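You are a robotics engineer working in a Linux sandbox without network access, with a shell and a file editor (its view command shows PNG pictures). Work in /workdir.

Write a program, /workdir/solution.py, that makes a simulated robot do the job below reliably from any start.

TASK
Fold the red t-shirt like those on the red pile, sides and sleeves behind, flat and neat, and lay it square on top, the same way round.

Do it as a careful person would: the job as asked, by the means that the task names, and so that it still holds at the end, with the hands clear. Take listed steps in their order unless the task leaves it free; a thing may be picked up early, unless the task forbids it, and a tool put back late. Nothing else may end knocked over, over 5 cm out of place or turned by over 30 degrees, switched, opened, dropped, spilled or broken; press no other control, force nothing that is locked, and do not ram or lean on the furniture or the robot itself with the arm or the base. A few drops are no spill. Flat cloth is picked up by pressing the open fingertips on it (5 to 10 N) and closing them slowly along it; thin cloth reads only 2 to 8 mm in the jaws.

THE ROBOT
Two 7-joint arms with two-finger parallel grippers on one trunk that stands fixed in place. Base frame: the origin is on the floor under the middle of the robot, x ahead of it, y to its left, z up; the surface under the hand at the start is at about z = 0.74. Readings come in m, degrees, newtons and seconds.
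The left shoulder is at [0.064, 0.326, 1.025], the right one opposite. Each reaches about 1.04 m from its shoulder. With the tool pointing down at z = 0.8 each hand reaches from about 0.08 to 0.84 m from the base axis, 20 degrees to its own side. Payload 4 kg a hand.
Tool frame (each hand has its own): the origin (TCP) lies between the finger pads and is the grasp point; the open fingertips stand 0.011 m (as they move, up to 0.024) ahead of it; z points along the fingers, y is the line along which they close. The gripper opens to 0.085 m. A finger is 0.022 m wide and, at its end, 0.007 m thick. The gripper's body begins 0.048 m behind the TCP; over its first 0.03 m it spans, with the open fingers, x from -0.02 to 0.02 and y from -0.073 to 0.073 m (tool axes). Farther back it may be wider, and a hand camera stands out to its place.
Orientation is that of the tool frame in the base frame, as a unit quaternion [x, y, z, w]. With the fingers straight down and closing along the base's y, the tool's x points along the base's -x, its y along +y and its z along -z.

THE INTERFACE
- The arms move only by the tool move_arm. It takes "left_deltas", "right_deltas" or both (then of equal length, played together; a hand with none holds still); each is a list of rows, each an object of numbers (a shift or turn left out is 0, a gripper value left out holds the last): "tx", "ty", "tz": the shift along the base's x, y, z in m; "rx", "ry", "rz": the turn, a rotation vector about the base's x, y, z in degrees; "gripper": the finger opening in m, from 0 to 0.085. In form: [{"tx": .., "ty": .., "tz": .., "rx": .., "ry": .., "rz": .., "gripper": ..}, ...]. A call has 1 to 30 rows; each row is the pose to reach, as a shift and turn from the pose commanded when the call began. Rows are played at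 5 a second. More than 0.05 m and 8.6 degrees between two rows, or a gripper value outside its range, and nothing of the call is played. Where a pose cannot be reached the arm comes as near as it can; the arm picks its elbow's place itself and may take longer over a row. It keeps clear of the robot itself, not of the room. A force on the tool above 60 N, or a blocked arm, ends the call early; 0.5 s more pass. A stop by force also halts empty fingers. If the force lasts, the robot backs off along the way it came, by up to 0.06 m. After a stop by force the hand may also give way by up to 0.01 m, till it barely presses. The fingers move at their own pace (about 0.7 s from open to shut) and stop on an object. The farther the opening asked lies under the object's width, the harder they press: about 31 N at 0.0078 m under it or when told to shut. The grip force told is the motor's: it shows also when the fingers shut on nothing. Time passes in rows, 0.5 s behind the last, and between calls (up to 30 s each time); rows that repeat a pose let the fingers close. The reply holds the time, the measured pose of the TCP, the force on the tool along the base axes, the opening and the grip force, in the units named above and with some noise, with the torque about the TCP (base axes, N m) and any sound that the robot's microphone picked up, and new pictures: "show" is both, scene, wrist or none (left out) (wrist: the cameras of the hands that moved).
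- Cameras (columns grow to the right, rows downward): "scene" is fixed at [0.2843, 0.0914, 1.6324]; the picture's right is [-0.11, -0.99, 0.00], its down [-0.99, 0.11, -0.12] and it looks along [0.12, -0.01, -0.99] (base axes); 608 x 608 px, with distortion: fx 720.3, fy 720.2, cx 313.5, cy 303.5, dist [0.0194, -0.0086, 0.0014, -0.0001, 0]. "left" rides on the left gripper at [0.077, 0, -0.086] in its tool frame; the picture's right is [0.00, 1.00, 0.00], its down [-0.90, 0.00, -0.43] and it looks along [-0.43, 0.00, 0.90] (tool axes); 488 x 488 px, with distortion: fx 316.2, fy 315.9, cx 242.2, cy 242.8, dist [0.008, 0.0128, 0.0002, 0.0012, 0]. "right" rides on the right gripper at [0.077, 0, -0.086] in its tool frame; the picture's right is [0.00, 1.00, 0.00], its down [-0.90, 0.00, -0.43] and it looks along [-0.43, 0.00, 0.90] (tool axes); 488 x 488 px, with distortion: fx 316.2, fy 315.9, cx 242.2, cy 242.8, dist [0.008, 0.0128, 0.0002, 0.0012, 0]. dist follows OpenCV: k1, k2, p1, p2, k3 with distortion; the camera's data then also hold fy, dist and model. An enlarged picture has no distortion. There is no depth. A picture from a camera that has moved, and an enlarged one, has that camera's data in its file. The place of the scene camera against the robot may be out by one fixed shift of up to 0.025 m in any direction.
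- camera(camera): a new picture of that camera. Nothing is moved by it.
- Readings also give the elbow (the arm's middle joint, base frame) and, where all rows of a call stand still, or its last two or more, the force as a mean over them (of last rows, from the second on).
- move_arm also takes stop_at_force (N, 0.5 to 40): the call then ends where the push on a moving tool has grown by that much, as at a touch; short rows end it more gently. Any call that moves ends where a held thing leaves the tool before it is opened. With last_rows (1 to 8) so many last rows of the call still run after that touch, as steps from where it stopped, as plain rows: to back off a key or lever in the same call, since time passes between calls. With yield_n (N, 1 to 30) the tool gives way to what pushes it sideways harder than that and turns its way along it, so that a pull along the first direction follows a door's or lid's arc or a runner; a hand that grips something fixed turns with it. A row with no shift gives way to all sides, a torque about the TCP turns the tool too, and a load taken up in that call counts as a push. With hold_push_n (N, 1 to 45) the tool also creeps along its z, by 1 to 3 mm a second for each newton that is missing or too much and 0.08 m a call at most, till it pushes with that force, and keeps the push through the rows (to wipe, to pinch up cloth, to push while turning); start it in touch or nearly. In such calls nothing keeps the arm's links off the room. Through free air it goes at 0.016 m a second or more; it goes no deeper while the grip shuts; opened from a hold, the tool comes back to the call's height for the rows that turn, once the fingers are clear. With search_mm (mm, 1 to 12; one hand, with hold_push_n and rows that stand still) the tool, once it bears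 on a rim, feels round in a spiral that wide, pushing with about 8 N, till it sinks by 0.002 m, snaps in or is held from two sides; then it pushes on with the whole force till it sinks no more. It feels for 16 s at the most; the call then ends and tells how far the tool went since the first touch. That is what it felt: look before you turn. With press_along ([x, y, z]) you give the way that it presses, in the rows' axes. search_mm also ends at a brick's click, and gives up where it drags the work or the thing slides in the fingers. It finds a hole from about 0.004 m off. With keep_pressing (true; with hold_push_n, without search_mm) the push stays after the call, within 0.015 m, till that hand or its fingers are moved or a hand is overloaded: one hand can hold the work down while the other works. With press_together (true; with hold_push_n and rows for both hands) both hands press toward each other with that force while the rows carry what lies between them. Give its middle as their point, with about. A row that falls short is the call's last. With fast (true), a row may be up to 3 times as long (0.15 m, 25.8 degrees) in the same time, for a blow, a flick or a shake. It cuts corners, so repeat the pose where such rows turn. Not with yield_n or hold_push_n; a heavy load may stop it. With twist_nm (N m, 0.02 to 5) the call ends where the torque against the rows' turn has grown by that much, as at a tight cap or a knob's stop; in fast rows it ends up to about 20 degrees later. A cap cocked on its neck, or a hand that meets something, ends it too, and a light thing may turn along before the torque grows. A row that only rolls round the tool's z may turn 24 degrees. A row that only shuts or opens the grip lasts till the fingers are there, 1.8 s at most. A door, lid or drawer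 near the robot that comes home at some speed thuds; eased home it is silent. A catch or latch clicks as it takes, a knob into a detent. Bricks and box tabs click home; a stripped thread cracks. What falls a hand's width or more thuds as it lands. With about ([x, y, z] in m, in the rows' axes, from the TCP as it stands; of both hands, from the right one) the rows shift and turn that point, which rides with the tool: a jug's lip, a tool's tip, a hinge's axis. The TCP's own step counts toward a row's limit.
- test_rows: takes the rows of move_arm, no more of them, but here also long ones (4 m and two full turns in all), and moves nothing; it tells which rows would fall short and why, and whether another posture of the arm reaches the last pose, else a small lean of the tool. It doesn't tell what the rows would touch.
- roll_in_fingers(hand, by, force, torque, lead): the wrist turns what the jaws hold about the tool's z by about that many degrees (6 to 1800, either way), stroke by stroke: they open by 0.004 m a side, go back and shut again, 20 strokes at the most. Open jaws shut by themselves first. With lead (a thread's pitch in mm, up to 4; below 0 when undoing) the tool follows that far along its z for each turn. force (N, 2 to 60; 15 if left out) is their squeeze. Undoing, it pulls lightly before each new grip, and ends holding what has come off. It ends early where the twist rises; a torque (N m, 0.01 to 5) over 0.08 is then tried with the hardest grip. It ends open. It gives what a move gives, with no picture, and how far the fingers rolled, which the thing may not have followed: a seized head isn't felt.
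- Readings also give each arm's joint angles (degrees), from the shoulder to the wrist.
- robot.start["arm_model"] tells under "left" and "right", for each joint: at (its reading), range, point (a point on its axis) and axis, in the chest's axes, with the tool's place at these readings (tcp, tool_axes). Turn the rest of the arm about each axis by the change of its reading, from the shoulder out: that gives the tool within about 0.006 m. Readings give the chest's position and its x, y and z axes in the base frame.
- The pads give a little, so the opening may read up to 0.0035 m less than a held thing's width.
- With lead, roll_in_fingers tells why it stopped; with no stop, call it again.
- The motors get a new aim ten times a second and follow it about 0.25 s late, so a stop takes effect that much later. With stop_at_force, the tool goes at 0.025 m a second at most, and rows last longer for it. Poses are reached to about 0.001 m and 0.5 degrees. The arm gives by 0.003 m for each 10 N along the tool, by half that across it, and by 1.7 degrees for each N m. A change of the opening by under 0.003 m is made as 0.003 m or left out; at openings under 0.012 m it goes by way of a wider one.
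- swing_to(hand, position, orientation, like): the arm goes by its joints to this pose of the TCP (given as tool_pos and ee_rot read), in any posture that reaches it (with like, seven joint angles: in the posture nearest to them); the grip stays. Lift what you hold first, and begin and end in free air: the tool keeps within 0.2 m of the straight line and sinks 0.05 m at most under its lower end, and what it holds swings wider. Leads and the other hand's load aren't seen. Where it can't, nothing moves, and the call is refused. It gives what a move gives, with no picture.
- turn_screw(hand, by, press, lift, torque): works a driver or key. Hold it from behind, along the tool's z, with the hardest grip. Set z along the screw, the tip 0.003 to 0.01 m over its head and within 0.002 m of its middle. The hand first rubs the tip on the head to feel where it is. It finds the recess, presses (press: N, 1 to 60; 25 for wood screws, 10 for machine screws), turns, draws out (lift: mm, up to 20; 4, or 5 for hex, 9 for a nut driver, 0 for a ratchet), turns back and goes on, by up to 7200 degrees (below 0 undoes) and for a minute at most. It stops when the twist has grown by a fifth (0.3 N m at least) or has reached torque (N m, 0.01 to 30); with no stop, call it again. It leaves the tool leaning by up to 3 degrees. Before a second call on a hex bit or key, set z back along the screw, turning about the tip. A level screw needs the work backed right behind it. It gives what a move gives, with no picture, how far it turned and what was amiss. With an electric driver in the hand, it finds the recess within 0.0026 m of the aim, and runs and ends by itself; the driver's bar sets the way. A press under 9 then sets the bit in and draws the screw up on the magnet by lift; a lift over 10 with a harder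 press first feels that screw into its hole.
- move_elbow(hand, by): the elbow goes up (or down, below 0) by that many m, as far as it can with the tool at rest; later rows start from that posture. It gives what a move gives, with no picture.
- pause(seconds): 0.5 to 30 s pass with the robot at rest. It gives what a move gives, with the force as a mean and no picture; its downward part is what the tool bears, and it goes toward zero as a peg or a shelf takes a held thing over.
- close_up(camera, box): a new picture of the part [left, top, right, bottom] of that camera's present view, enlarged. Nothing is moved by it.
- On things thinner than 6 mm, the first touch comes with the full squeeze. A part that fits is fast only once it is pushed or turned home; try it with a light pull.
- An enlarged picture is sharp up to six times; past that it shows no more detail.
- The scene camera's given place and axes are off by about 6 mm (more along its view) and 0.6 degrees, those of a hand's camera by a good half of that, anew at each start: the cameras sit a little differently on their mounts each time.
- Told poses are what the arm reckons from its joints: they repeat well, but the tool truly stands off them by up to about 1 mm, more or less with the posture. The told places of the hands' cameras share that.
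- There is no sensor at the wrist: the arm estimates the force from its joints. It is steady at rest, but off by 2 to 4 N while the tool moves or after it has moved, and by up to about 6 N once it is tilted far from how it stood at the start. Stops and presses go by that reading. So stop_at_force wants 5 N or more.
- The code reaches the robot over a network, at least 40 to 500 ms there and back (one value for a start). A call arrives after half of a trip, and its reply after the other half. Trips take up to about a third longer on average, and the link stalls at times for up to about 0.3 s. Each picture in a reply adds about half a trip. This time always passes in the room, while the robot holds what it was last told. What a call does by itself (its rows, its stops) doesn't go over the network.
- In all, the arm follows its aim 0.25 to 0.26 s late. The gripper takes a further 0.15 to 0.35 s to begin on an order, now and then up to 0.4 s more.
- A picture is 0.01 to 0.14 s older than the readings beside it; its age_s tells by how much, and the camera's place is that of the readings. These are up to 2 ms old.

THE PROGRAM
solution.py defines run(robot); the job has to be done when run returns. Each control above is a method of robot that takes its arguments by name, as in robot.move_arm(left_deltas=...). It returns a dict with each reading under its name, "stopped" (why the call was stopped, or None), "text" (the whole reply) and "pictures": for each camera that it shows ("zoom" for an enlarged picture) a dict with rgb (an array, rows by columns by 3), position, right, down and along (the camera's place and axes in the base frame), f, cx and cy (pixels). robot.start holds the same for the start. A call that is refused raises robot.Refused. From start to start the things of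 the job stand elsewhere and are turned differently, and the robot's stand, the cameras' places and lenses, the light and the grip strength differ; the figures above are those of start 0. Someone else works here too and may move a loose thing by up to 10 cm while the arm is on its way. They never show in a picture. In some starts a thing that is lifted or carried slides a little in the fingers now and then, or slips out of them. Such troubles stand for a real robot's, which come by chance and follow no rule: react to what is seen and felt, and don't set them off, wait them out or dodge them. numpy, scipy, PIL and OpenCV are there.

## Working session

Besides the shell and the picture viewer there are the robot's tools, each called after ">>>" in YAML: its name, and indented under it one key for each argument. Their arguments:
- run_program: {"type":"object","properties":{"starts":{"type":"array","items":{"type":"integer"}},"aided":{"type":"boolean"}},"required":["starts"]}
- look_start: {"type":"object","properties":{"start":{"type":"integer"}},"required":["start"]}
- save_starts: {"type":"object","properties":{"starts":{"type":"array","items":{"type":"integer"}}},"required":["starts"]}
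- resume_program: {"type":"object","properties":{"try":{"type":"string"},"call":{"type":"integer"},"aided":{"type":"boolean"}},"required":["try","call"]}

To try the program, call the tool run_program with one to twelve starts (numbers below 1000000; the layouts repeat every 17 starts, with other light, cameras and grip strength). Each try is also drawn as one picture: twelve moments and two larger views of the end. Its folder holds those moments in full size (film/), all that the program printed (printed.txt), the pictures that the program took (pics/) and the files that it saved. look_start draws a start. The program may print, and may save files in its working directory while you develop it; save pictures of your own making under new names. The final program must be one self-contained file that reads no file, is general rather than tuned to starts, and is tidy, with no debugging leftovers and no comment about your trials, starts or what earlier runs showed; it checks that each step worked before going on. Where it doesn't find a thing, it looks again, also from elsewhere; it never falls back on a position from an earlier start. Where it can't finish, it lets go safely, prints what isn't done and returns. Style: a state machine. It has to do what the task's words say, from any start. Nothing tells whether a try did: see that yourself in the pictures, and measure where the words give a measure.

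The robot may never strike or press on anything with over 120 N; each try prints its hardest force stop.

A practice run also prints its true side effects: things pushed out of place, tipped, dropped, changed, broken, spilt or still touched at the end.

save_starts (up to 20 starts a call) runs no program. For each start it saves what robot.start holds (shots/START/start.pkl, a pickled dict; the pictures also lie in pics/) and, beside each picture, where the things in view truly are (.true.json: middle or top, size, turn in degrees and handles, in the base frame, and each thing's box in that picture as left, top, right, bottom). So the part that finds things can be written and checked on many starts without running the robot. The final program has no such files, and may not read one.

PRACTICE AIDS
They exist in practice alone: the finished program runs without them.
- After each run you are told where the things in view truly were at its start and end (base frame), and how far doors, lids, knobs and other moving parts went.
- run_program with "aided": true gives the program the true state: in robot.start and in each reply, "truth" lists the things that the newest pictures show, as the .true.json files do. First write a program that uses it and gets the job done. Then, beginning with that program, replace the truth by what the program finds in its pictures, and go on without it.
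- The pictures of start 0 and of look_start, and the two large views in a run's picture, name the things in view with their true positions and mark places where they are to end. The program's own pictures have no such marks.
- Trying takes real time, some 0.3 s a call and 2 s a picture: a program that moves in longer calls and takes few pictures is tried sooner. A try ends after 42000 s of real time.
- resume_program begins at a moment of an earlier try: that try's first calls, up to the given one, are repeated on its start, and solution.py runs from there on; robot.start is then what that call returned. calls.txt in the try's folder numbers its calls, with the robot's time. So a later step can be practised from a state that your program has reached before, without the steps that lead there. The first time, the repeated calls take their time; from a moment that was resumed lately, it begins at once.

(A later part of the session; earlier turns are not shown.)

```bash
cd /workdir; cat src/d_cell.py
```

```text
# ---------------------------------------------------------------- skills

class Lay(NamedTuple):
    """How cloth is laid down from both hands."""
    span: float         # between the two pinches
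    hang: float         # their height while it hangs
    reach: float        # how far from its shoulder a hand may let go
    drop: float         # the height at which they let go


class Bench:
    """The work place as far as it is known, and what the hands can do there."""

    def __init__(self, robot):
        self.arms = Arms(robot)
        self.level = 0.74
        self.table = None
        self.pile = None
        self.spot = None
        self.twist = {}
        self.misses = 0

    def above(self, xy, height):
        return at(xy, self.level + height)

    def room(self, xy):
        """The distance from the table's edges and from the pile."""
        return np.minimum(self.table.margin(xy), self.pile.distance(xy))

    def places(self, step=0.015):
        along, back = np.meshgrid(np.arange(0.0, 1.4, step), np.arange(0.0, self.table.depth, step))
        return self.table.point(along.ravel(), back.ravel())

    def beyond(self, hand, xy, radius, inner=0.28):
        """How far the places lie outside the region in which that hand works with ease."""
        arm = self.arms[hand]
        r, offset = arm.radius(xy), xy - arm.shoulder[:2]
        across = offset[..., 1] * (-1 if hand == "left" else 1)
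        limits = [r - radius, inner - r, np.minimum(inner - 0.01 - xy[..., 0], 0.6 - np.abs(xy[..., 1])),
                  0.24 * across - 0.97 * offset[..., 0], self.table.local(xy)[1] - self.table.depth + 0.1]
        return np.maximum(limits, 0).sum(0)

    def aside(self, hand):
        """A pose out of the other hand's way."""
        arm = self.arms[hand]
        pos = self.above(arm.shoulder[:2] + ([0.42, 0.08] if hand == "left" else [0.3, -0.32]), 0.45)
        return Pose(pos, arm.yaw_for(pos), OPEN, lean=10)

    def go(self, ways, step=0.09, **options):
        """A move that has to arrive, with everything still in the hands that were to keep it."""
        holding = [hand for hand in HANDS if self.arms.holds(hand)]
        stop = self.arms.move(ways, step, **options)
        for hand in holding:
            if self.arms.pose[hand].grip == 0 and not self.arms.holds(hand):
                raise Setback(f"the cloth slipped out of the {hand} hand")
        if stop and "stop_at_force" not in options:
            raise Stuck(stop)
        return stop

    @staticmethod
    def through(*stations):
        """The ways of the hands through stations, each of which has a pose for every hand."""
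        return {hand: [station[hand] for station in stations] for hand in stations[0]}

    def look(self, targets, height=0.52, **others):
        """Pictures of places on the table, one for each hand named."""
        poses = {hand: self.arms[hand].overlook(xy, self.level + height, self.level) for hand, xy in targets.items()}
        self.go({**poses, **others}, step=0.12, show="wrist")
        return self.arms.pictures(targets)

    def cloth(self, pictures, near, reach=0.5, height=0.003, cell=0.003):
        """The shirt, or its part around `near`, as these pictures show it."""
        view = TopView(pictures, self.level + height, near - reach, near + reach, cell)
        blobs = view.blobs(self.table, self.pile.distance(view.xy) < 0.02, least=0.0006)
        if not blobs:
            raise Setback("no cloth in view")
        return min(blobs, key=lambda blob: norm(blob.points - near).min() - 2 * blob.area)

    def pinch_pose(self, hand, xy, inward, opening, yaw=None, avoid=None):
        """The pose at which both fingertips touch the table around xy. They close across `inward` as
        nearly as the arm's reach and the points to `avoid` allow, the hand turned about as `yaw`."""
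        arm = self.arms[hand]
        near = arm.yaw_for(xy) if yaw is None else yaw
        wish = near + wrap(heading(inward) - near, 180)
        turns, leans = (grid.ravel() for grid in np.meshgrid(np.arange(-90, 91, 3.0), np.arange(-50, 51, 1.0)))
        middle = arm.yaw_for(xy)
        yaws = np.clip(wish + turns, middle - 160, middle + 160)
        tilts = leans[:, None] * toward(yaws).T
        pos = self.above(xy, finger_reach(opening))
        strain = arm.strain(pos, tilts)
        cost = np.abs(yaws - wish) + 1.2 * np.abs(leans) + 1e5 * strain
        if avoid is not None:
            wrists = pos - arm.hand * pointing(tilts)
            cost += 2000 * np.maximum(0.8 * CLEAR - norm(wrists[:, None] - avoid).min(1), 0)
        best = np.argmin(cost)
        if strain[best] > 0.005:
            raise Setback("the cloth lies out of reach")
        lean = np.radians(abs(leans[best]))
        back = finger_reach(opening) * np.sin(lean) - min(0.057 * lean, 0.008)
        pos = self.above(xy - back * unit(tilts[best]), finger_reach(opening) * np.cos(lean) + 0.011 * np.sin(lean))
        return Pose(pos, yaws[best], opening, tilt=tilts[best])

    def closing(self, hand, rows):
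        """Poses that shut the fingers with their tips at one height."""
        start = self.arms.pose[hand]
        grips = [*np.linspace(start.grip, 0, rows + 1)[1:], 0, 0]
        return [start.raised(finger_reach(grip) - finger_reach(start.grip) - 0.002 + 0.0006 * (k % 2)).but(grip=grip)
                for k, grip in enumerate(grips)]

    def pinch(self, places, thick=0.002, least=None):
        """Presses the open fingertips on the cloth and shuts them slowly along it. `places` holds for
        each hand the point, the way in which the cloth is to leave the fingers, their opening and,
        if it matters, the hand's yaw. `least` holds the readings that the cloth in the jaws must have.
        After each miss the fingers are set a little farther into the cloth."""
        arms = self.arms
        poses = {}
        for hand in sorted(places, key=lambda hand: -arms[hand].radius(places[hand][0])):
            beside = poses if len(places) == 2 else arms.pose
            avoid = arms[other(hand)].skeleton(beside[other(hand)]) if other(hand) in beside else None
            xy, inward, *rest = places[hand]
            poses[hand] = self.pinch_pose(hand, xy + 0.003 * self.misses * unit(inward), inward, *rest, avoid=avoid)
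            self.twist[hand] = poses[hand].yaw - heading(inward)
        self.go({hand: [pose.raised(thick + 0.05), pose.raised(thick + 0.012)] for hand, pose in poses.items()},
                step=[0.09, 0.04])
        for hand, pose in poses.items():
            if not self.go({hand: pose.raised(-0.014)}, 0.005, stop_at_force=6):
                raise Setback("the fingers did not meet the table")
        rows = int(np.ceil(max(pose.grip for pose in poses.values()) / 0.01))
        self.go({hand: self.closing(hand, rows) for hand in places}, step=0.04, rest=2)
        for rise in (0, 0.003):
            self.tighten([hand for hand in places if arms.reading[hand + "_grip_force"] < 7], rise)
        if not all(arms.holds(hand) and arms.width(hand) > (least or {}).get(hand, 0.0014) for hand in places):
            self.release(places)
            raise Missed("the fingers pinched too little")

    def tighten(self, hands, rise):
        """Fingers that have stopped on a soft bunch of cloth take hold anew."""
        for grips in ({hand: max(self.arms.width(hand) - 0.0034, 0.001) for hand in hands}, dict.fromkeys(hands, 0)):
            if grips:
                self.arms.move({hand: [self.arms.pose[hand].raised(rise / 2 + 0.0003 * (k % 2)).but(grip=grip) for k in range(3)]
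                                for hand, grip in grips.items()})

    def pinch_tip(self, hand, tip, way):
        """Looks closely at a corner of the cloth that points along `way`, and pinches it."""
        for _ in range(3):
            pose = self.pinch_pose(hand, tip, way, OPEN)
            self.go({hand: pose.but(pos=pose.pos - 0.13 * self.arms[hand].orientation(pose).apply([0, 0, 1]))},
                    show="wrist")
            blob = self.cloth(self.arms.pictures([hand]), tip, reach=0.14, height=0.006, cell=0.0015)
            tip, inward, cut = blob.tip(way)
            if not cut:
                return self.pinch({hand: (tip + 0.022 * inward, inward, 0.04)}, thick=0.004)
        raise Setback("the corner is not where it was seen")

    def release(self, hands, opening=0.035, rise=0.1):
        """Opens the fingers where they are and draws them back off the cloth."""
        ways = {}
        for hand in hands:
            pose = self.arms.pose[hand]
            away = unit([0, 0, 1] - self.arms.rot(hand).apply([0, 0, 1])) * (pose.pos[2] < self.level + 0.3)
            ways[hand] = [pose.but(pos=pose.pos + way * away, grip=opening)
                          for way in (0.001, 0.002, 0.003, 0.005, 0.025, rise)]
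        self.go(ways, step=[0.04] * 5 + [0.08])

    def put_down(self):
        """Lowers what the hands hold, and lets go."""
        holding = [hand for hand in HANDS if self.arms.holds(hand)]
        if holding:
            self.arms.move({hand: self.arms.pose[hand].raised(min(self.level + 0.14 - self.arms.pos(hand)[2], 0))
                            for hand in holding})
        self.release(HANDS)

    def let_down(self, hand, xy):
        """Lifts what this hand holds, and lets it down on the table at this place."""
        pose = self.arms.pose[hand]
        self.go({hand: [pose.raised(max(self.level + 0.4 - pose.pos[2], 0)),
                        *(self.holding(hand, xy, height, pose.yaw) for height in (0.7, 0.1))]}, step=0.06)
        self.release([hand])

    def pat(self, places, along):
        """Presses the right hand's open fingertips on these places of the pile."""
        away = []
        for xy in places:
            pose = self.pinch_pose("right", xy, left_of(along), OPEN)
            self.go({"right": away + [pose.raised(0.12), pose.raised(0.08)]}, step=0.06)
            self.go({"right": pose.raised(0.042)}, 0.005, stop_at_force=6)
            away = [pose.raised(0.12)]
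        self.go({"right": away})

    def lift(self, hands, height=0.04):
        return {hand: self.arms.pose[hand].raised(height) for hand in hands}

    def holding(self, hand, xy, height, yaw, lean=0.0):
        """The pose in which the fingertips hold cloth at this place."""
        arm = self.arms[hand]
        pose = Pose(self.above(xy, height + 0.018), arm.yaw_for(xy, yaw), lean=lean)
        return pose.but(pos=self.above(xy, height) - arm.fingertips(pose))

    def yaw_along(self, hand, pull):
        """The yaw at which the cloth in this hand leaves it along `pull`."""
        now = self.arms.pose[hand].yaw
        return now + wrap(heading(pull) + self.twist[hand] - now)

    def carrying(self, hand, xy, height, pull):
        return self.holding(hand, xy, height, self.yaw_along(hand, pull))

    def apart(self, places):
        """Poses for both hands, each with its place, height and yaw. The one that is nearer to its
        shoulder leans as far as it needs to keep clear of the other arm."""
        near = min(HANDS, key=lambda hand: self.arms[hand].radius(places[hand][0]))
        far = {other(near): self.holding(other(near), *places[other(near)])}
        choices = [{**far, near: self.holding(near, *places[near], lean)} for lean in range(0, 41, 8)]
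        return max(choices, key=lambda poses: min(self.arms.gap(poses), CLEAR))

    def turning_yaw(self, hand, start, stations, across, turn):
        """The yaw for a pinch that closes across `across`, from which the hand can turn with the cloth
        and go to the stations with its camera clear of what is below."""
        arm = self.arms[hand]
        tilt = arm.easy_tilt(Pose(self.above(stations[-1], 0.05)))

        def cost(yaw):
            return (abs(arm.yaw_for(start, yaw) - yaw) + max(tilt @ toward(yaw + turn) - 10, 0)
                    + sum(abs(arm.yaw_for(xy, yaw + turn) - yaw - turn) for xy in stations)
                    + 0.01 * abs(yaw + turn / 2 - arm.yaw_for(start)))
        return min(heading(across) + 180 * np.arange(-1, 4), key=cost)

    def crossing(self, left, right):
        """How far two hands at these places get under each other's arms."""
        depth = 0
        for hand, own, far, sign in (("right", right, left, 1), ("left", left, right, -1)):
            shoulder = self.arms[other(hand)].shoulder[:2]
            arm, offset = far - shoulder, own - shoulder
            aside = sign * (arm[..., 1] * offset[..., 0] - arm[..., 0] * offset[..., 1]) / norm(arm)
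            depth = depth + np.maximum(0.12 - aside, 0) * (norm(offset) < norm(arm) + 0.1)
        return depth

    def pushing(self, xy, lean):
        """The pose that holds the right hand's open fingertips just over the table at xy, side by side
        along the pile. The fingers point to the pile's left by `lean`, or as the arm's reach needs."""
        pile = self.pile
        leans, cants = (grid.ravel() for grid in np.meshgrid(np.arange(-50, 41.0), np.arange(-20, 21.0)))
        tilts = cants[:, None] * pile.up + leans[:, None] * pile.side
        reach = finger_reach(OPEN)
        strain = self.arms["right"].strain(self.above(xy, reach + 0.008), tilts)
        best = np.argmin(np.abs(leans - lean) + 3 * np.abs(cants) + 1e5 * strain)
        tilt = np.radians(tilts[best])
        height = 0.004 + reach * np.cos(norm(tilt)) + 0.011 * abs(tilt @ pile.side) + 0.05 * abs(tilt @ pile.up)
        return Pose(self.above(xy - reach * tilt, height), heading(pile.side), OPEN, tilt=tilts[best])

    def push_pile(self, shift, lean):
        """Slides the pile sideways by its lowest edge, with the fingers leant under its top by `lean`."""
        pile = self.pile
        way = unit(shift)
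        touch = pile.centre - way * (pile.width / 2 + 0.016) / max(abs(way @ pile.side), 0.7)
        poses = [self.pushing(touch + run * way, lean * np.sign(way @ pile.side)) for run in np.linspace(-0.04, norm(shift), 6)]
        end = poses[-1].but(pos=poses[-1].pos - at(0.03 * way, 0))
        self.go({"right": [poses[0].raised(0.16), *poses, end, end.raised(0.14)], "left": self.aside("left")},
                step=[0.1, 0.045] + [0.025] * 6 + [0.07])
        self.pile = pile.moved(shift)

    def between(self, left, right):
        """Poses of both hands that hold cloth between them, each at its place and height."""
        along = right[0] - left[0]
        return self.apart({"left": (*left, self.yaw_along("left", along)), "right": (*right, self.yaw_along("right", -along))})

    def abreast(self, middle, along, span, height):
        """The same at one height; `along` runs from the left hand to the right one."""
        return self.between((middle - span / 2 * along, height), (middle + span / 2 * along, height))

    def held(self):
        """The way from the left hand's pinch to the right one's."""
        return self.arms.grasp("right") - self.arms.grasp("left")

    def span(self):
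        return norm(self.held())

    def tension(self):
        """How hard the cloth between the hands pulls them together."""
        way = unit(self.arms.pos("right") - self.arms.pos("left"))
        return float((self.arms.force("left") - self.arms.force("right")) @ way / 2)

    def plan_lane(self, lay, way, later):
        """Where to lay cloth that hangs from both hands, moving away from the robot (`way` 1) or
        toward it (-1). `later` tells how hard the next grips would be in such lanes. Gives a frame
        at the middle of the held edge and how far the hands can travel."""
        ends = dict(zip(HANDS, (-lay.span / 2, lay.span / 2)))
        flare = {"left": 0.03, "right": 0.085}
        origins = self.places()
        plans = []
        for angle in range(-60, 61, 5):
            lanes = Frame(origins, toward(heading(self.table.back) + angle))
            cost = 0.0004 * abs(angle) + 1.5 * np.maximum(0.03 - self.room(lanes.point(0, -way * lay.hang)), 0)
            for hand, end in ends.items():
                for into, radius, inner, weight in ((0, lay.reach, 0.28, 2), (0.29, 0.72, 0.28, 1),
                                                    (lay.hang - 0.08, 0.9, 0.22, 2), (lay.hang, 0.9, 0.22, 0.5),
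                                                    (lay.hang / 2, 0, 0.28, 0.02)):
                    cost += weight * self.beyond(hand, lanes.point(end, -way * into), radius, inner)
                for extra, into in ((0.02, 0), (flare[hand], 0.2), (flare[hand] / 2, 0.4)):
                    cost += 3 * np.maximum(0.025 - self.room(lanes.point(end + np.sign(end) * extra, -way * into)), 0)
            cost += later(lanes) + 3 * np.maximum(lay.span / 2 + 0.1 - (self.pile.centre - origins) @ lanes.along, 0)
            plans.append((cost.min(), Frame(origins[cost.argmin()], lanes.back)))
        lane = min(plans, key=lambda plan: plan[0])[1]
        travels = np.arange(lay.hang, 0.3, -0.01)
        excess = sum(self.beyond(hand, lane.point(end + 0 * travels, -way * travels), 0.92, 0.22)
                     for hand, end in ends.items())
        return lane, travels[np.argmin(excess)]

    def hang_and_lay(self, lay, way, later):
        """Lifts the cloth by the two pinches, spreads it and lays it down so that it trails
        behind the hands."""
        lane, travel = self.plan_lane(lay, way, later)
        self.spot = lane.point(0, -way * 0.22)

        def poses(into, height, span):
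            return self.abreast(lane.point(0, -way * into), lane.along, span, height - 0.018)
        safe = min(lay.span, max(self.span() + 0.01, lay.span - 0.12))
        self.go(self.through(self.lift(HANDS), poses(travel, lay.hang, safe)), step=[0.04, 0.075],
                rest=2 * (safe == lay.span))
        for _ in range(2):
            if (self.span() > lay.span - 0.003 or not self.go(poses(travel, lay.hang, lay.span), 0.01, stop_at_force=6)
                    or self.tension() > 3.5):
                break
        span = self.span() - np.clip((self.tension() - 4) / 400, 0, 0.03)
        self.go(self.through(poses(travel - 0.03, lay.hang - 0.03, span), poses(min(travel - 0.04, 0.4), 0.41, span),
                             poses(0.04, lay.drop + 0.025, span), poses(0, lay.drop, span - 0.02)), step=0.055)
        self.release(HANDS)
```

```bash
cd /workdir; sed -n 1,290p src/e_job.py
```

```text
# ---------------------------------------------------------------- the job

PILE_TOP = 0.039
PACKET_TOP = 0.06
HALF = 0.358                    # from the collar's points to the cross fold
SIDE_FOLD = (0.152, 0.147)      # from the shirt's middle to its left fold, at the collar and at the cross fold
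DIAGONAL = Lay(span=0.68, hang=0.56, reach=0.76, drop=0.07)
SIDEWAYS = Lay(span=0.62, hang=0.6, reach=0.85, drop=0.035)

MOST_STEPS = 56                 # states in all
MOST_MISSES = 3                 # plain repeats of one step
MOST_SETBACKS = 7               # setbacks in a row
MOST_LAYS = 3                   # times that the folded shirt is laid on the pile before it is spread anew
MOST_FOLDS = 2                  # times that it is folded

# The way of the hand that the shirt hangs from: how far it is past the place where the lower end lands, and how high.
TRAILING = [(-0.16, 0.6), (-0.16, 0.812), (-0.06, 0.78), (0.16, 0.68), (0.64, 0.3)]

# The way of the left fold over the pile: how far its collar end and its other end are to the left of
# the pile's middle, and how high they are above its top.
HANGING = [(0.2, 0.2, 0.55), (0.15, 0.15, 0.5)]
TO_RIGHT = [(0.08, 0.09, 0.489), (-0.02, 0.0, 0.395), (-0.11, -0.09, 0.29), (-0.15, -0.295, 0.24)]
TO_LEFT = [(0.016, -0.006, 0.122), (0.083, 0.091, 0.05), (0.108, 0.127, 0.025)]
LAG = 0.008                     # how far toward the cross fold it is held on its way to the right
PATS = [(-0.12, -0.105), (-0.02, -0.105), (0.08, -0.105), (0.09, 0.11), (-0.12, 0.11)]


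class Job(Bench):
    """The states of the job; each one does its step and names the next."""

    def __init__(self, robot):
        super().__init__(robot)
        self.home = None            # where the pile belongs
        self.berth = None           # where it stands while the shirt is spread
        self.pile_mark = None       # the place, slant and height of its print
        self.packet_mark = None     # the same for the shirt, once it lies on the pile
        self.print_area = None
        self.first = None           # the hand that the shirt hangs from
        self.by_corner = False      # whether that hand holds one of its corners
        self.spreads = 0            # how often it has been taken by a corner
        self.way = -1               # whether it is to be laid away from the robot (1) or toward it (-1)
        self.piece = None           # where it lies folded in half
        self.turn = 0.0             # how far it is to be turned on the way
        self.offset = 0.0           # how far the middle of the held fold lies from the shirt's, toward the collar
        self.folds = 0
        self.lays = 0
        self.loose_end = None       # the pinch with which the right hand takes the shirt on the pile again
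        self.fault = None           # what is amiss with the shirt on the pile
        self.failed = None          # the state that had the last setback
        self.setbacks = 0

    # ---- finding things

    def scan(self):
        """Pictures of everything in front of the robot."""
        sides = {"left": 0.36, "right": -0.36}
        for hand, y in sides.items():
            self.arms.swing(hand, Pose((0.4, y, 1.3), yaw=180, lean=20))
        pictures = []
        for x, lean in ((0.38, 12), (0.62, 35)):
            self.go({h: Pose((x, y, 1.3), 180, OPEN, lean) for h, y in sides.items()}, show="wrist")
            pictures += self.arms.pictures(HANDS)
        return pictures

    def survey(self):
        """Finds the table, the crumpled shirt and the pile."""
        pictures = self.scan()
        further = [("right", (0.4, -0.8)), ("right", (0.75, -0.7)), ("right", (0.2, -0.8)), ("left", (0.5, 0.0))]
        for _ in range(7):
            view = TopView(pictures, self.level, cell=0.004)
            blobs = view.blobs()
            cut = [blob.centre for blob in blobs[:2] if not blob.whole]
            if len(blobs) >= 2 and not cut:
                pile, shirt = sorted(blobs[:2], key=lambda blob: fit_packet(blob).misfit)
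                self.table, left_seen = find_table(view, shirt.centre)
                if left_seen:
                    self.spot = shirt.centre
                    self.measure_pile(fit_packet(pile).centre)
                    return self.make_room
                if self.table:
                    cut = [self.table.point(-0.05, 0.3)]
            if not cut and not further:
                break
            hand, place = ("left" if cut[0][1] > 0 else "right", cut[0]) if cut else further.pop(0)
            pictures += self.look({hand: np.array(place)})
        raise GiveUp("the table, the shirt and the pile were not all found")

    def look_at_pile(self, centre):
        return self.look({"right": centre}, height=0.45, left=self.aside("left"))

    def measure_pile(self, near):
        pictures = self.look_at_pile(near)
        blobs = TopView(pictures, self.level + 0.03, near - 0.36, near + 0.36, 0.002).blobs(self.table)
        if not blobs:
            raise Missed("the pile is not where it was seen")
        blob = min(blobs, key=lambda blob: norm(blob.centre - near))
        self.pile = self.home = self.berth = fit_packet(blob)
        self.print_area = blob.print_area
        self.pile_mark = self.mark_on_pile(pictures, PILE_TOP)
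        if self.pile_mark is None:
            raise Missed("no print is in view on the pile")

    def mark_on_pile(self, pictures, height, place=(-0.02, 0.0)):
        """Where the topmost print on the pile is, in the pile's axes, how it is turned and its height."""
        near = self.pile.point(*place)
        blobs = TopView(pictures, self.level + height, near - 0.3, near + 0.3, 0.002).blobs(self.table)
        mark = blobs[0].mark(near) if blobs else None
        return mark and (np.array(self.pile.local(mark[0])), wrap(mark[1] - heading(self.pile.side), 180), height)

    def track_pile(self):
        """Finds the pile anew by its topmost print."""
        place, slant, height = self.packet_mark or self.pile_mark
        for aside in (0, -0.12, 0.12):
            mark = self.mark_on_pile(self.look_at_pile(self.pile.point(0, aside)), height, place + [0, aside])
            if mark:
                turned = self.pile.moved(0, mark[1] - slant)
                self.pile = turned.moved(self.pile.point(*mark[0]) - turned.point(*place))
                self.note("pile", self.pile.centre.round(3), round(heading(self.pile.up) - 90, 1))
                return
        raise Missed("no print is in view on the pile")

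    def slide_pile(self, goal):
        """Slides the pile to this place, stretch by stretch, and checks where it has got to."""
        for _ in range(4):
            shift = goal - self.pile.centre
            if abs(shift @ self.pile.side) < 0.022:
                break
            way = toward(heading(self.pile.side) + np.clip(wrap(heading(shift) - heading(self.pile.side), 180), -35, 35))
            self.push_pile(way * (shift @ way) / np.ceil(norm(shift) / 0.33), 25 if self.packet_mark else 0)
            self.track_pile()

    def make_room(self):
        """Slides the pile to the right if the right hand would not reach a shirt that is spread beside it."""
        along = self.table.local(self.pile.corners())[0]
        shifts = np.arange(0, max(self.table.length - 0.01 - along.max(), 0.01), 0.01)
        shoulders = self.table.point(along.min() + shifts - 0.36, 0.47)
        shift = shifts[np.argmin(np.maximum(self.arms["right"].radius(shoulders), 0.895))]
        if shift > 0.06:
            self.slide_pile(self.pile.centre + shift * self.table.along)
        self.berth = self.pile
        return self.take_corner

    # ---- spreading the shirt

    def take_corner(self):
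        """One hand takes the corner that stands out most from the crumpled shirt."""
        hand = "left" if self.beyond("left", self.spot, 0.86) == 0 else "right"
        pictures = self.look({hand: self.spot}, height=0.42, **{other(hand): self.aside(other(hand))})
        heap = self.cloth(pictures, self.spot, height=0.006, cell=0.002)
        hidden = heap.view.sample(heap.view.grow(heap.view.seen, -0.015), heap.outline) < 0.5
        tip = heap.sharpest(5 * np.maximum(self.beyond(hand, heap.outline, 0.82) - 0.08, 0) + hidden
                            + (self.table.margin(heap.outline) < 0.01) + (self.pile.distance(heap.outline) < 0.04))
        self.pinch({hand: (*heap.grip_for(tip, 0.032), 0.032)}, thick=0.008)
        self.spreads += 1
        self.first, self.by_corner = hand, self.spreads % 3 != 0
        return self.take_opposite

    def plan_strip(self, first):
        """Where the lower end of the shirt that hangs from this hand is to land, and the way in
        which the hand goes on from there."""
        plans, tails = [], self.places()
        for angle in range(-45, 46, 15):
            way = toward(heading(self.table.along) + angle) * (-1 if first == "left" else 1)
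            start, end = tails + TRAILING[0][0] * way, tails + TRAILING[-1][0] * way
            cost = (3 * (self.beyond(first, start, 0.81) + self.beyond(first, end, 0.8)
                         + self.beyond(other(first), tails + 0.12 * way, 0.6))
                    + 4 * sum(np.maximum(gap - self.room(tails + run * way), 0)
                              for run, gap in ((-0.16, 0.06), (0, 0.14), (0.15, 0.12), (0.3, 0.08), (0.5, 0.05)))
                    + 0.1 * norm(tails + 0.2 * way - [0.45, 0]) + 0.002 * abs(angle))
            plans.append((cost.min(), tails[cost.argmin()], way))
        return min(plans, key=lambda plan: plan[0])[1:]

    def take_opposite(self):
        """Hangs the shirt from one hand and lays out its lower end; the other hand takes the tip.
        Unless the first hand surely has a corner, the same is done once more from that tip."""
        first, second = self.first, other(self.first)
        tail, way = self.plan_strip(first)
        self.spot = tail + 0.2 * way
        rising, hanging, *trailing = (self.carrying(first, tail + run * way, height, -way) for run, height in TRAILING)
        self.go({first: [self.arms.pose[first].raised(0.1 * (self.arms.pos(first)[2] < self.level + 0.3)), rising, hanging]},
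                step=[0.05, 0.08, 0.03], rest=3)
        self.go({first: trailing}, step=[0.04, 0.05, 0.06])
        guess = tail + 0.1 * way
        strip = self.cloth(self.look({second: guess}, height=0.33), guess, reach=0.3)
        self.pinch_tip(second, strip.tip(-way)[0], -way)
        if self.by_corner:
            return self.lay_diagonal
        self.release([first])
        self.go({first: self.aside(first)})
        self.first, self.by_corner = second, True
        return self.take_opposite

    def lay_diagonal(self):
        """Held by opposite corners and laid down, the shirt shows its collar and one whole side."""
        def shoulder_reach(lanes):
            return 3 * (self.beyond("left", lanes.point(-0.03, 0.45), 0.89) + self.beyond("right", lanes.point(0.03, 0.45), 0.89))
        self.hang_and_lay(DIAGONAL, -1, shoulder_reach)
        return self.inspect

    def overview(self, backs=(0.16, -0.16), height=0.003):
        """The whole shirt, from several places above it."""
        pictures = []
        for _ in range(3):
            for back in backs:
                middle = self.spot + back * self.table.back
                pictures += self.look({"left": middle - 0.2 * self.table.along,
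                                       "right": middle + 0.2 * self.table.along}, 0.48)
            shirt = self.cloth(pictures, self.spot, reach=0.65, height=height)
            self.spot = shirt.centre
            if shirt.whole:
                break
        self.arms.settle()
        return shirt

    def sides(self, shirt):
        sides = find_sides(shirt) if shirt.area > 0.12 else []
        return [side for side in sides if side.doubt < (0.014 if side.open_hem else 0.0108)]

    def inspect(self):
        """Looks how the shirt lies, and takes it by what lies open."""
        shirt = self.overview()
        sides = self.sides(shirt)
        if not sides:
            return self.take_corner
        line = self.half_line(shirt, sides[0].top)
        if line:
            self.take_half_line(*line)
            return self.fold_in_half
        side = min(sides, key=lambda side: side.doubt + 0.001 * side.top.out @ self.table.back + 0.002 * (not side.open_hem))
        top = side.top
        shoulder = shirt.edge(top.point((0.2, 0.56)), top.up) - 0.024 * top.up
        hem = side.corner + 0.02 * unit(shirt.points[norm(shirt.points - side.corner) < 0.04].mean(0) - side.corner)
        left, right = sorted((hem, shoulder), key=heading, reverse=True)
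        self.pinch({"left": (left, right - left, 0.05), "right": (right, left - right, 0.05)})
        face_up = shirt.print_area > 0.0005
        self.way = int(np.sign(top.out @ left_of(right - left))) * (1 if face_up else -1)
        return self.lay_by_side

    def lay_by_side(self):
        """Held by the shoulder and the hem's corner of one side, the shirt is laid flat, face up."""
        def edge_reach(lanes):
            far, near = (lanes.point(0, -self.way * into) for into in (-0.01, 0.45)[::self.way])
            return 2 * (self.beyond("left", far, 0.84) + self.beyond("right", near, 0.8) + self.crossing(far, near))
        self.hang_and_lay(SIDEWAYS, self.way, edge_reach)
        return self.inspect

    # ---- the cross fold

    def half_line(self, shirt, top):
        """Where the line of the cross fold meets the shirt's two edges, and the way to the collar;
        None unless the shirt lies flat with its face up."""
        if shirt.area < 0.275 or shirt.print_area < 0.6 * self.print_area:
            return None
        corners = []
        for sign in (1, -1):
            near = shirt.outline[norm(shirt.outline - top.point((sign * Pattern.HEM[0], 0))) < 0.12]
            if not len(near):
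                return None
            corners.append(near[np.argmax(near @ (0.7 * sign * top.out - top.up))])
        neck = top.point((0, Pattern.NECK[1]))
        spine = neck - np.mean(corners, 0)
        up = unit(top.up + unit(spine))
        ends = [shirt.edge(neck - HALF * up, way) for way in (left_of(up), -left_of(up))]
        widths = norm(ends[0] - ends[1]), norm(corners[0] - corners[1])
        bend = wrap(heading(spine) - top.angle)
        self.note("half line", round(norm(spine), 3), round(bend, 1), np.round(widths, 3), np.round(ends, 3).tolist())
        return (ends, up) if 0.63 < norm(spine) < 0.73 and abs(bend) < 8 and min(widths) > 0.39 else None

    @staticmethod
    def over_pile(pile, offset, span, station):
        """The places and heights at which the hands hold the left fold at a station of its way."""
        collar, end, height = station
        middle = pile.point(offset, (collar + end) / 2)
        up = toward(heading(pile.up) + np.degrees(np.arcsin((collar - end) / span)))
        return [(middle + sign * span / 2 * up, PILE_TOP + height) for sign in (1, -1)]

    def working_place(self):
        """The nearest place to which the pile can be slid so that both hands reach all over it."""
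        places = [self.berth.moved(shift * unit(-self.table.along - inward * self.table.back))
                  for shift in (0, *np.arange(0.04, 0.6, 0.01)) for inward in (0, 0.1, 0.2)]

        def cost(pile):
            spare = min(self.arms["left"].spare(self.above(*self.over_pile(pile, -0.025, 0.27, station)[0]))
                        for station in TO_RIGHT)
            return (10 * max(0.008 - spare, 0) + norm(pile.centre - self.berth.centre)
                    + 10 * max(0.04 - self.table.margin(pile.corners()).min(), 0) * (pile is not places[0])
                    + 10 * max(0.29 - self.arms["right"].radius(pile.point(-0.15, 0.14)), 0))
        return min(places, key=cost)
```

```bash
cd /workdir; sed -n 290,545p src/e_job.py; cat src/f_run.py; cat dev/skel.py
```

```text
        return min(places, key=cost)

    def plan_half(self, side):
        """Where to lay the shirt folded in half: a frame at the middle of the fold that looks to the
        collar. The left hand holds the shirt's left edge if `side` is 1, its right edge if -1."""
        pile = self.working_place()
        origins = self.places()
        rim = np.array([(-0.24, 0.3), (-0.24, -0.015), (0.245, -0.015), (0.245, 0.3), (0.08, 0.355), (-0.08, 0.355)])
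        plans = []
        for angle in range(-40, 131, 5):
            frames = Frame(origins, toward(heading(self.table.back) + angle))
            cost = 0.0
            for up, radius, weight in ((0, 0.85, 1), (0.33, 0.88, 2)):
                left, right = frames.point(-0.23 * side, up), frames.point(0.23 * side, up)
                cost += weight * (self.beyond("left", left, radius) + self.beyond("right", right, radius) + self.crossing(left, right))
            left, right = frames.point(-0.155, 0.275), frames.point(-0.145, 0.01)
            cost += 2 * (self.beyond("left", left, 0.72) + self.beyond("right", right, 0.72)) + self.crossing(left, right)
            cost += 6 * np.maximum(0.04 - np.minimum(self.table.margin(left), self.table.margin(right)), 0)
            cost += 2 * sum(np.maximum(0.02 - self.table.margin(frames.point(*place)), 0) for place in rim)
            gap = np.min([pile.distance(frames.point(*place)) for place in along_line(*rim, rim[0])[::5]], 0)
            cost += 8 * np.maximum(0.035 - gap, 0) + 0.5 * np.maximum(0.02 - pile.distance(frames.point(0.32, 0.2)), 0)
            cost += 3 * np.maximum(0.25 - (pile.centre - frames.point(0, 0.18)) @ self.table.along, 0)
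            cost += 0.02 * norm(frames.point(0, 0.18) - self.spot) + 0.0001 * abs(angle - 45 * (1 - side))
            plans.append((cost.min(), Frame(origins[cost.argmin()], frames.back)))
        self.note("half plan", round(min(plan[0] for plan in plans), 3))
        return min(plans, key=lambda plan: plan[0])[1]

    def take_half_line(self, ends, up):
        right, left = sorted(ends, key=lambda xy: xy @ self.table.back + 0.5 * heading(xy) / 180)
        along = unit(right - left)
        side = np.sign(left_of(along) @ up)
        self.piece = self.plan_half(side)
        self.turn = wrap(heading(side * self.piece.along) + 90) - wrap(heading(along) + 90)
        places = {}
        for hand, end, sign in (("left", left, 1), ("right", right, -1)):
            stations = [self.piece.point(-sign * side * 0.23, up) for up in (0.33, 0)]
            xy, inward = end + 0.02 * sign * along, sign * along
            places[hand] = xy, inward, 0.05, self.turning_yaw(hand, xy, stations, inward, self.turn)
        self.pinch(places)

    def climb(self, goal, height, stretch):
        """Stations that lift what both hands hold off the table, turn it and take it to this place."""
        middle, span = self.arms.grasp("left") + self.held() / 2, self.span() + stretch
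        steps = ((0, 0, 0.17), (0.12, 0.05, 0.53), (0.35, 0.22, 0.9), (0.6, 0.45, 1), (0.82, 0.72, 1), (1, 1, 1))
        return [self.abreast(middle + way * (goal - middle), toward(heading(self.held()) + share * self.turn), span, lift * height)
                for way, share, lift in steps]

    def fold_in_half(self):
        """Lifts the shirt by the line of its cross fold and lays it down with the collar's half on top."""
        piece = self.piece
        self.spot = piece.point(0, 0.18)
        self.go(self.through(*self.climb(piece.point(0, 0.34), 0.415, 0.015)), step=0.06, rest=2)
        along, span = unit(self.held()), self.span()
        self.go(self.through(*(self.abreast(piece.point(0, up), along, span - slack, height) for up, height, slack in
                               ((0.31, 0.335, 0), (0.04, 0.043, 0), (0, 0.018, 0.015)))), step=0.05)
        self.release(HANDS)
        return self.fetch_pile

    def measure_half(self):
        """The shirt folded in half: its outline, and the packet that its side folds will make."""
        shirt = self.overview(backs=(0.06, -0.1), height=0.006)
        mark = shirt.mark(self.piece.point(0, 0.16))
        if mark is None:
            raise Setback("the shirt folded in half does not show its print")
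        up = self.piece.back
        across = np.linspace(-0.17, 0.17, 9)
        for _ in range(2):
            fold = np.array([shirt.edge(mark[0] + side * left_of(up) - 0.08 * up, -up) for side in across])
            slope, foot = np.polyfit(across, fold, 1)
            up = -left_of(unit(slope))
        bow = norm(fold - foot - across[:, None] * slope).max()
        top = Pattern(mark[0] - Pattern.PRINT * up, heading(up), 1).refined(shirt, Pattern.COLLAR)
        neck = top.point((0, Pattern.NECK[1]))
        self.note("half", round(heading(up)), bow.round(3), top.misfit(shirt, Pattern.COLLAR).round(4), np.round([(neck - foot) @ up, (neck - foot) @ left_of(up)], 3),
                  np.round([(shirt.edge(top.point((side, 0.55)), up) - foot) @ up for side in (0.2, 0.14, 0.07, -0.07, -0.14, -0.2)], 3),
                  np.round([norm(shirt.edge(foot + 0.04 * up, way) - foot - 0.04 * up) for way in (left_of(up), -left_of(up))], 3))
        if top.misfit(shirt, Pattern.COLLAR) > 0.006 or bow > 0.018 or abs(norm(neck - foot) - HALF) > 0.026:
            raise Setback("the cross fold is not neat")
        return shirt, Packet((neck + foot) / 2, unit(neck - foot), self.pile.width, norm(neck - foot))

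    # ---- the side folds, made on the pile

    def fetch_pile(self):
        """Slides the pile to where both hands reach over it, if they do not where it stands."""
        self.measure_half()
        before = self.pile.centre
        self.track_pile()
        moved = self.pile.centre - before
        if norm(moved) > 0.04:
            self.home, self.berth = self.home.moved(moved), self.berth.moved(moved)
        self.slide_pile(self.working_place().centre)
        return self.take_side_line

    def take_side_line(self):
        """Takes both ends of the line of the left side's fold, with all the layers."""
        shirt, packet = self.measure_half()
        up = packet.up
        top = shirt.edge(packet.point(0, SIDE_FOLD[0]), up) - 0.045 * up
        bottom = shirt.edge(packet.point(0, SIDE_FOLD[1]), -up) + 0.022 * up
        turn = wrap(heading(self.pile.up) + 10 - heading(top - bottom))
        places = {}
        for hand, xy, sign, opening in (("left", top, 1, 0.075), ("right", bottom, -1, 0.05)):
            stations = [self.pile.point(sign * 0.14, side) for side in (-0.14, 0.14)]
            places[hand] = xy, sign * (bottom - top), opening, self.turning_yaw(hand, xy, stations, up, turn)
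        self.pinch(places, thick=0.006, least={"left": 0.005})
        self.offset = packet.local(self.arms.grasp("left") + self.held() / 2)[0] + 0.007
        self.folds, self.lays = self.folds + 1, 0
        return self.lay_on_pile

    def lay_on_pile(self):
        """The shirt hangs from its left fold. Its lower end is laid on the pile to the right and the
        rest back over it to the left, so that both sides end up behind. The left hand keeps its hold."""
        span = self.span()
        self.lays += 1
        self.turn = wrap(heading(self.pile.up) - heading(-self.held()))

        def stations(way, offset, stretch=0.008):
            return [self.between(*self.over_pile(self.pile, offset, span + stretch, station)) for station in way]
        side, _, height = HANGING[0]
        self.go(self.through(*self.climb(self.pile.point(self.offset - LAG, side), PILE_TOP + height, 0.008)), step=0.06, rest=2)
        self.go(self.through(*stations(HANGING[1:] + TO_RIGHT, self.offset - LAG)), step=0.04)
        self.go(self.through(*stations(TO_LEFT[:-1], self.offset), *stations(TO_LEFT[-1:], self.offset, 0)), step=0.035)
        self.loose_end = self.arms.grasp("right") + 0.003 * self.pile.side, -self.held(), 0.04, self.arms.pose["right"].yaw
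        self.release(["right"], 0.045)
        return self.check_packet

    def judge_packet(self, pictures):
        """Notes what is amiss with the shirt on the pile. Gives how far it lies toward the collar's end."""
        pile = self.pile
        blobs = TopView(pictures, self.level + PACKET_TOP - 0.008, pile.centre - 0.35, pile.centre + 0.35, 0.002).blobs(self.table)
        if not blobs:
            raise Missed("the pile is not in view")
        up, side = pile.local(blobs[0].outline)
        ends = np.maximum([up.max() - pile.length / 2, -up.min() - pile.length / 2], 0)
        edge = (side < 0) & (np.abs(up) < 0.4 * pile.length)
        bow = np.abs(side[edge] - np.polyval(np.polyfit(up[edge], side[edge], 1), up[edge])).max()
        mark = self.mark_on_pile(pictures, PACKET_TOP)
        self.note("judge", ends.round(3), np.round([side.max() - pile.width / 2, -side.min() - pile.width / 2, bow], 3), mark)
        if mark is None:
            self.fault = "its print does not show"
        elif ends.max() > 0.025 or np.abs(side).max() - pile.width / 2 > 0.022 or bow > 0.016:
            self.fault = "it sticks out over the pile"
        elif np.any(np.abs(mark[0] - self.pile_mark[0] - [0.01, 0]) > 0.024) or abs(mark[1] - self.pile_mark[1]) > 15:
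            self.fault = "it does not lie square on the pile"
        else:
            self.fault = None
        return np.clip((ends[0] - ends[1]) / 2, -0.012, 0.012)

    def check_packet(self):
        """Looks whether the shirt lies neatly on the pile; if not, it is laid or even folded anew."""
        pictures = self.look({"right": self.pile.point(-0.03, -0.05)}, height=0.45)
        self.keep(pictures, self.pile.centre)
        self.offset -= self.judge_packet(pictures)
        if self.fault and self.lays < MOST_LAYS:
            return self.take_again
        if self.fault and self.folds < MOST_FOLDS:
            raise Setback(f"the shirt is not folded neatly: {self.fault}")
        return self.smooth

    def take_again(self):
        """The right hand takes its end of the left fold again, so that the shirt can be laid anew."""
        self.pinch({"right": self.loose_end}, thick=PACKET_TOP + 0.005)
        return self.lay_on_pile

    def smooth(self):
        """Lets go of the shirt and pats its folds flat."""
        self.release(["left"], 0.045)
        self.go({"left": self.aside("left")})
        self.pat([self.pile.point(*place) for place in PATS], self.pile.up)
        return self.check_pile

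    def check_pile(self):
        """Looks at the finished pile, and notes where its print is."""
        self.arms.settle()
        pictures = self.look_at_pile(self.pile.point(-0.02, -0.03 * self.misses))
        self.keep(pictures, self.pile.centre)
        self.judge_packet(pictures)
        self.packet_mark = self.mark_on_pile(pictures, PACKET_TOP)
        if self.packet_mark is None:
            raise Missed("no print is in view on the pile")
        return self.return_pile

    def return_pile(self):
        """Slides the pile back to where it stood."""
        if self.setbacks:
            self.track_pile()
        self.slide_pile(self.home.centre)
        if norm(self.pile.centre - self.home.centre) > 0.05:
            raise GiveUp("the pile is not back in its place")
        if self.fault:
            raise GiveUp(f"the shirt is not folded neatly: {self.fault}")
        return None

    # ---- the state machine

    def recover(self):
        """Frees the hands after a setback and finds the shirt anew. A hand that still holds it goes
        on with it, if there is room."""
        arms = self.arms
        again = {self.survey: self.survey, self.make_room: self.make_room, self.smooth: self.check_pile,
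                 self.check_pile: self.check_pile, self.return_pile: self.return_pile}.get(self.failed)
        keeper = next((hand for hand in HANDS if arms.holds(hand) and not again), None)
        for hand in HANDS:
            if hand != keeper:
                self.release([hand])
                arms.swing(hand, self.aside(hand))
        if again:
            return again
        if keeper and self.setbacks < 3 and norm(self.pile.centre - self.berth.centre) < 0.04:
            self.first, self.by_corner = keeper, self.by_corner and self.failed == self.take_opposite
            return self.take_opposite
        if keeper:
            self.let_down(keeper, self.spot)
        self.slide_pile(self.berth.centre)
        self.spot = self.cloth(self.scan(), self.spot, reach=0.9, cell=0.004).centre
        return self.take_corner if keeper or self.failed == self.inspect else self.inspect

    def step(self, state):
        """Does one state, and gives the one that follows it."""
        try:
            following = state()
        except Setback as setback:
            print(f"{state.__name__}: {setback}")
            self.setbacks += 1
            if self.setbacks > MOST_SETBACKS:
                raise GiveUp(str(setback)) from setback
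            if isinstance(setback, Missed) and self.misses < MOST_MISSES:
                self.misses += 1
                return state
            self.misses = 0
            self.failed = self.failed if state == self.recover else state
            return self.recover
        self.misses = 0
        if state != self.recover:
            self.setbacks = 0
        return following

    def run(self):
        state = self.survey
        for _ in range(MOST_STEPS):
            state = self.step(state)
            if state is None:
                return
        raise GiveUp("the shirt was not folded in the steps allowed")

    def wind_up(self):
        """Lets go of the shirt and leaves the pile where it belongs, as far as that can be done."""
        try:
            self.put_down()
            if self.home:
                self.slide_pile(self.home.centre)
        except Setback as setback:
            print(f"Not tidied up: {setback}.")


def run(robot):
    job = Job(robot)
    try:
        job.run()
    except GiveUp as reason:
        print(f"Not done: {reason}.")
        job.wind_up()
    else:
        print("The shirt lies folded on the pile.")
import pickle,re,glob,numpy as np
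from scipy.spatial.transform import Rotation as R
S=pickle.load(open('/workdir/shots/0/start.pkl','rb')); CH=np.array(S['chest position'])
def fk(h,q):
    m=S['arm_model'][h]; P=np.array(m['point']+[m['tcp']],float); A=np.array(m['axis'],float); T=np.array(m['tool_axes'],float)
    for i in range(7):
        r=R.from_rotvec(A[i]/np.linalg.norm(A[i])*np.radians(q[i]-m['at'][i])); P[i+1:]=r.apply(P[i+1:]-P[i])+P[i]
        if i<6: A[i+1:]=r.apply(A[i+1:])
        T=r.apply(T)
    return P+CH,T
def parts(h,q):
    P,T=fk(h,q); seg=lambda a,b,n=12:np.linspace(a,b,n)
    return {'up':seg(P[1],P[3]),'fore':seg(P[3],P[5]),'hand':seg(P[5],P[7]-0.06*T[2]),'cam':(P[7]+0.077*T[0]-0.1*T[2])[None]}
def gap(ql,qr):
    a,b=parts('left',ql),parts('right',qr)
    return min((np.linalg.norm(x[:,None]-y[None],axis=2).min(),i,j) for i,x in a.items() for j,y in b.items())
if __name__=='__main__':
    out=[]
    for f in glob.glob('/workdir/runs/0*/log.txt'):
        q={}
        for l in open(f):
            if not re.match(r'\d+ ',l): continue
            for h,j in re.findall(r' ([lr])\[.*?J(\[.*?\])',l): q[h]=eval(j)
            if len(q)==2:
                g=gap(q['l'],q['r']); meet='meet the other' in l
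                if g[0]<0.16 or meet: out.append((round(g[0],3),g[1],g[2],meet,f.split('/')[-2],l.split()[0],re.findall(r'\(row \d+',l)[:1],l.split()[2]))
    for o in sorted(out)[:40]: print(*o)
```

```bash
cd /workdir; python3 dev/skel.py; ls runs | grep 019; grep -n -B6 -A6 'meet the other' runs/019_*/log.txt | cut -c1-330 | head -80
```

```text
0.073 up fore False 015_start1 14 [] move7
0.073 up hand False 013_start11 6 [] move12
0.074 up hand True 013_start1 6 ['(row 9'] move9
0.075 cam cam False 009_start4 9 [] move4
0.075 up hand False 013_start5 6 [] move12
0.076 cam cam False 009_start10 8 [] move4
0.077 cam cam False 009_start13 9 [] move4
0.078 cam cam False 009_start8 9 [] move4
0.08 cam cam False 009_start2 9 [] move4
0.08 cam cam False 009_start4 8 [] move11
0.08 up fore False 018_start39 35 [] move8
0.081 cam cam False 010_start12 54 [] move7F
0.083 cam cam False 009_start10 7 [] move12
0.083 up fore False 018_start39 36 [] move6F
0.084 cam cam False 010_start12 55 [] move6
0.085 cam cam False 009_start16 9 [] move4
0.085 up hand False 009_start7 9 [] move4
0.086 cam cam False 009_start13 7 [] move12
0.086 cam cam False 016_start2 52 [] move7F
0.086 up fore False 018_start39 37 [] move6F
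0.086 up fore False 018_start39 38 [] move9
0.086 up hand False 009_start1 7 [] move13
0.087 up fore False 015_start11 14 [] move7
0.087 up fore False 016_start11 35 [] move6F
0.088 cam cam False 009_start13 8 [] move4
0.088 cam cam False 009_start2 8 [] move11
0.088 cam cam False 016_start2 53 [] move12
0.089 cam cam False 009_start2 10 [] move2
0.089 cam cam False 010_start12 52 [] move14
0.089 cam cam False 010_start12 53 [] move7F
0.089 up fore False 016_start11 34 [] move8
0.089 up fore False 016_start11 37 [] move9
0.09 hand cam False 018_start40 74 [] move6
0.091 cam cam False 009_start2 12 [] move2
0.091 up fore False 013_start1 10 [] move8
0.092 cam cam False 010_start13 55 [] move7
0.093 cam cam False 009_start10 9 [] move4
0.093 cam cam False 009_start2 15 [] move4
0.093 hand cam False 018_start40 78 [] move5
0.093 up hand True 009_start7 10 ['(row 1'] move4
019_start1
019_start10
019_start11
019_start13
019_start14
019_start16
019_start2
019_start3
019_start4
019_start5
019_start6
019_start7
runs/019_start1/log.txt-63-      T neck[0.744,0.159,0.749] own[[0.485,0.27,0.742],[0.613,0.217,0.741],[0.508,0.141,0.743],[0.558,0.29,0.741]] top0.881 open0.13
runs/019_start1/log.txt-64-33 118.1s/458 move2 l[0.4907,0.4127,1.22] w85.3 F[1.7,-0.1,1.3] g0 J[-30,13,-27,62,7,96,-6] r[0.4879,0.013,1.2204] w85.3 F[0.2,-0.1,-0.1] g0 J[28,32,-29,34,18,106,-7] 
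runs/019_start1/log.txt-65-      T neck[0.744,0.159,0.749] own[[0.485,0.27,0.742],[0.613,0.217,0.741],[0.508,0.141,0.743],[0.558,0.29,0.741]] top0.881 open0.13
runs/019_start1/log.txt-66-   hover right 0 [3. 1.]
runs/019_start1/log.txt-67-   hover left 0 [-0. -0.]
runs/019_start1/log.txt-68-34 120.5s/468 move6 l[0.6865,0.3864,0.8566] w20.5 F[0.7,-0.1,0.8] g0 J[-13,55,-19,57,16,71,-24] r[0.4375,0.2932,0.8638] w19.5 F[-0.3,-0.4,2.3] g0 J[56,69,-19,24,20,84,-43] 
runs/019_start1/log.txt:69:35 126.0s/491 move19 l[0.8095,-0.0892,1.3714] w20.5 F[0.6,2.1,0.2] g0 J[26,40,-11,29,12,38,-17] r[0.5611,-0.0414,1.3812] w20.1 F[1.1,-1.5,-0.7] g0 J[20,19,-21,34,12,88,-52]  left hand out of reach, approached as far as the arm can: row 17 (row 17: the arm would meet the other arm; short by 0.021 m and 
runs/019_start1/log.txt:70:36 128.0s/499 move18 l[0.8092,-0.121,1.3551] w20.5 F[-1.6,1.9,2.2] g0 J[28,43,-11,27,12,38,-18] r[0.5548,-0.0638,1.3578] w19.5 F[-0.1,-0.4,-0.2] g0 J[15,14,-22,46,9,81,-51]  left hand out of reach, approached as far as the arm can: row 1 (row 1: the arm would meet the other arm; short by 0.015 m and 1.
runs/019_start1/log.txt-71-SETBACK a hand fell short
runs/019_start1/log.txt-72-37 131.6s/514 swin0 l[0.4797,0.4102,1.1911] w20.5 F[1.0,-0.6,0.9] g0 J[-5,8,8,71,-2,90,2] 
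runs/019_start1/log.txt-73-38 135.8s/529 swin0 r[0.3598,-0.6501,1.1906] w19.5 F[-0.2,-0.8,-0.4] g0 J[-10,12,50,71,-11,91,10] 
runs/019_start1/log.txt-74-== back
runs/019_start1/log.txt-75-39 138.9s/542 move4 l[0.4799,0.4107,1.1899] w85.3 F[-0.3,0.4,-0.2] g0 J[-5,8,8,72,-2,90,1] r[0.6556,-0.4174,1.1903] w85.3 F[0.5,-0.5,-0.8] g0 J[3,35,34,35,-23,100,9] 
runs/019_start1/log.txt-76-      T neck[0.744,0.159,0.749] own[[0.485,0.27,0.742],[0.613,0.217,0.741],[0.508,0.141,0.743],[0.558,0.29,0.741]] top0.881 open0.13
--
runs/019_start6/log.txt-59-      T neck[0.687,0.037,0.749] own[[0.42,0.127,0.742],[0.552,0.084,0.741],[0.453,0.0,0.743],[0.491,0.153,0.741]] top0.881 open0.13
runs/019_start6/log.txt-60-31 101.8s/362 move3 l[0.4446,0.4093,1.2202] w85.2 F[-0.8,0.4,0.0] g0 J[-47,8,-42,69,6,95,-5] r[0.4455,0.0075,1.2187] w85.2 F[-0.2,0.5,0.1] g0 J[33,24,-17,46,8,101,-4] 
runs/019_start6/log.txt-61-      T neck[0.687,0.037,0.749] own[[0.42,0.127,0.742],[0.552,0.084,0.741],[0.453,0.0,0.743],[0.491,0.153,0.741]] top0.881 open0.13
runs/019_start6/log.txt-62-   hover right 0 [-0. -0.]
runs/019_start6/log.txt-63-   hover left 0 [-0. -0.]
runs/019_start6/log.txt-64-32 104.3s/371 move5 l[0.6247,0.3853,0.8551] w19.6 F[0.2,0.6,-1.5] g0 J[-22,49,-32,75,26,64,-39] r[0.3839,0.2691,0.864] w19.6 F[0.2,-0.9,-0.7] g0 J[58,62,-11,37,10,81,-39] 
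runs/019_start6/log.txt:65:33 109.4s/395 move20 l[0.8033,-0.1139,1.3724] w19.6 F[-1.8,0.5,-0.5] g0 J[24,44,-33,25,34,41,-23] r[0.5515,-0.0531,1.3808] w19.6 F[0.4,0.2,-1.0] g0 J[27,16,-5,37,2,88,-50]  left hand out of reach, approached as far as the arm can: row 18 (row 18: the arm would meet the other arm; short by 0.018 m and 3
runs/019_start6/log.txt-66-34 114.6s/415 move18 l[0.6718,-0.4531,1.0616] w19.6 F[0.7,0.0,0.8] g0 J[48,69,-20,25,34,19,-79] r[0.4139,-0.5209,1.0769] w19.6 F[-0.4,0.0,1.0] g0 J[-23,12,7,87,-2,81,42] 
runs/019_start6/log.txt-67-35 119.0s/431 move15 l[0.7843,-0.2231,0.8564] w19.6 F[-1.2,1.3,-0.2] g0 J[32,76,-29,25,35,43,-23] r[0.5415,-0.1251,0.8614] w19.6 F[0.6,-0.6,0.4] g0 J[22,29,-1,113,3,14,-50] 
runs/019_start6/log.txt-68-36 120.8s/438 move6 r[0.5236,-0.1324,0.9578] w44.4 F[1.2,0.7,-1.1] g0 J[20,17,-3,109,1,30,-48] 
runs/019_start6/log.txt-69-37 123.6s/449 move3 r[0.6068,-0.3301,1.1893] w84.8 F[0.3,0.8,0.2] g0 J[-1,28,-2,45,1,98,-1] 
runs/019_start6/log.txt-70-      T neck[0.687,0.037,0.749] own[[0.42,0.127,0.742],[0.552,0.084,0.741],[0.453,0.0,0.743],[0.491,0.153,0.741]] top0.881 open0.13
runs/019_start6/log.txt-71-38 125.5s/456 move6 l[0.7561,-0.2031,0.9463] w44.4 F[0.4,-0.4,-2.1] g0 J[32,67,-30,26,33,54,-22] 
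```

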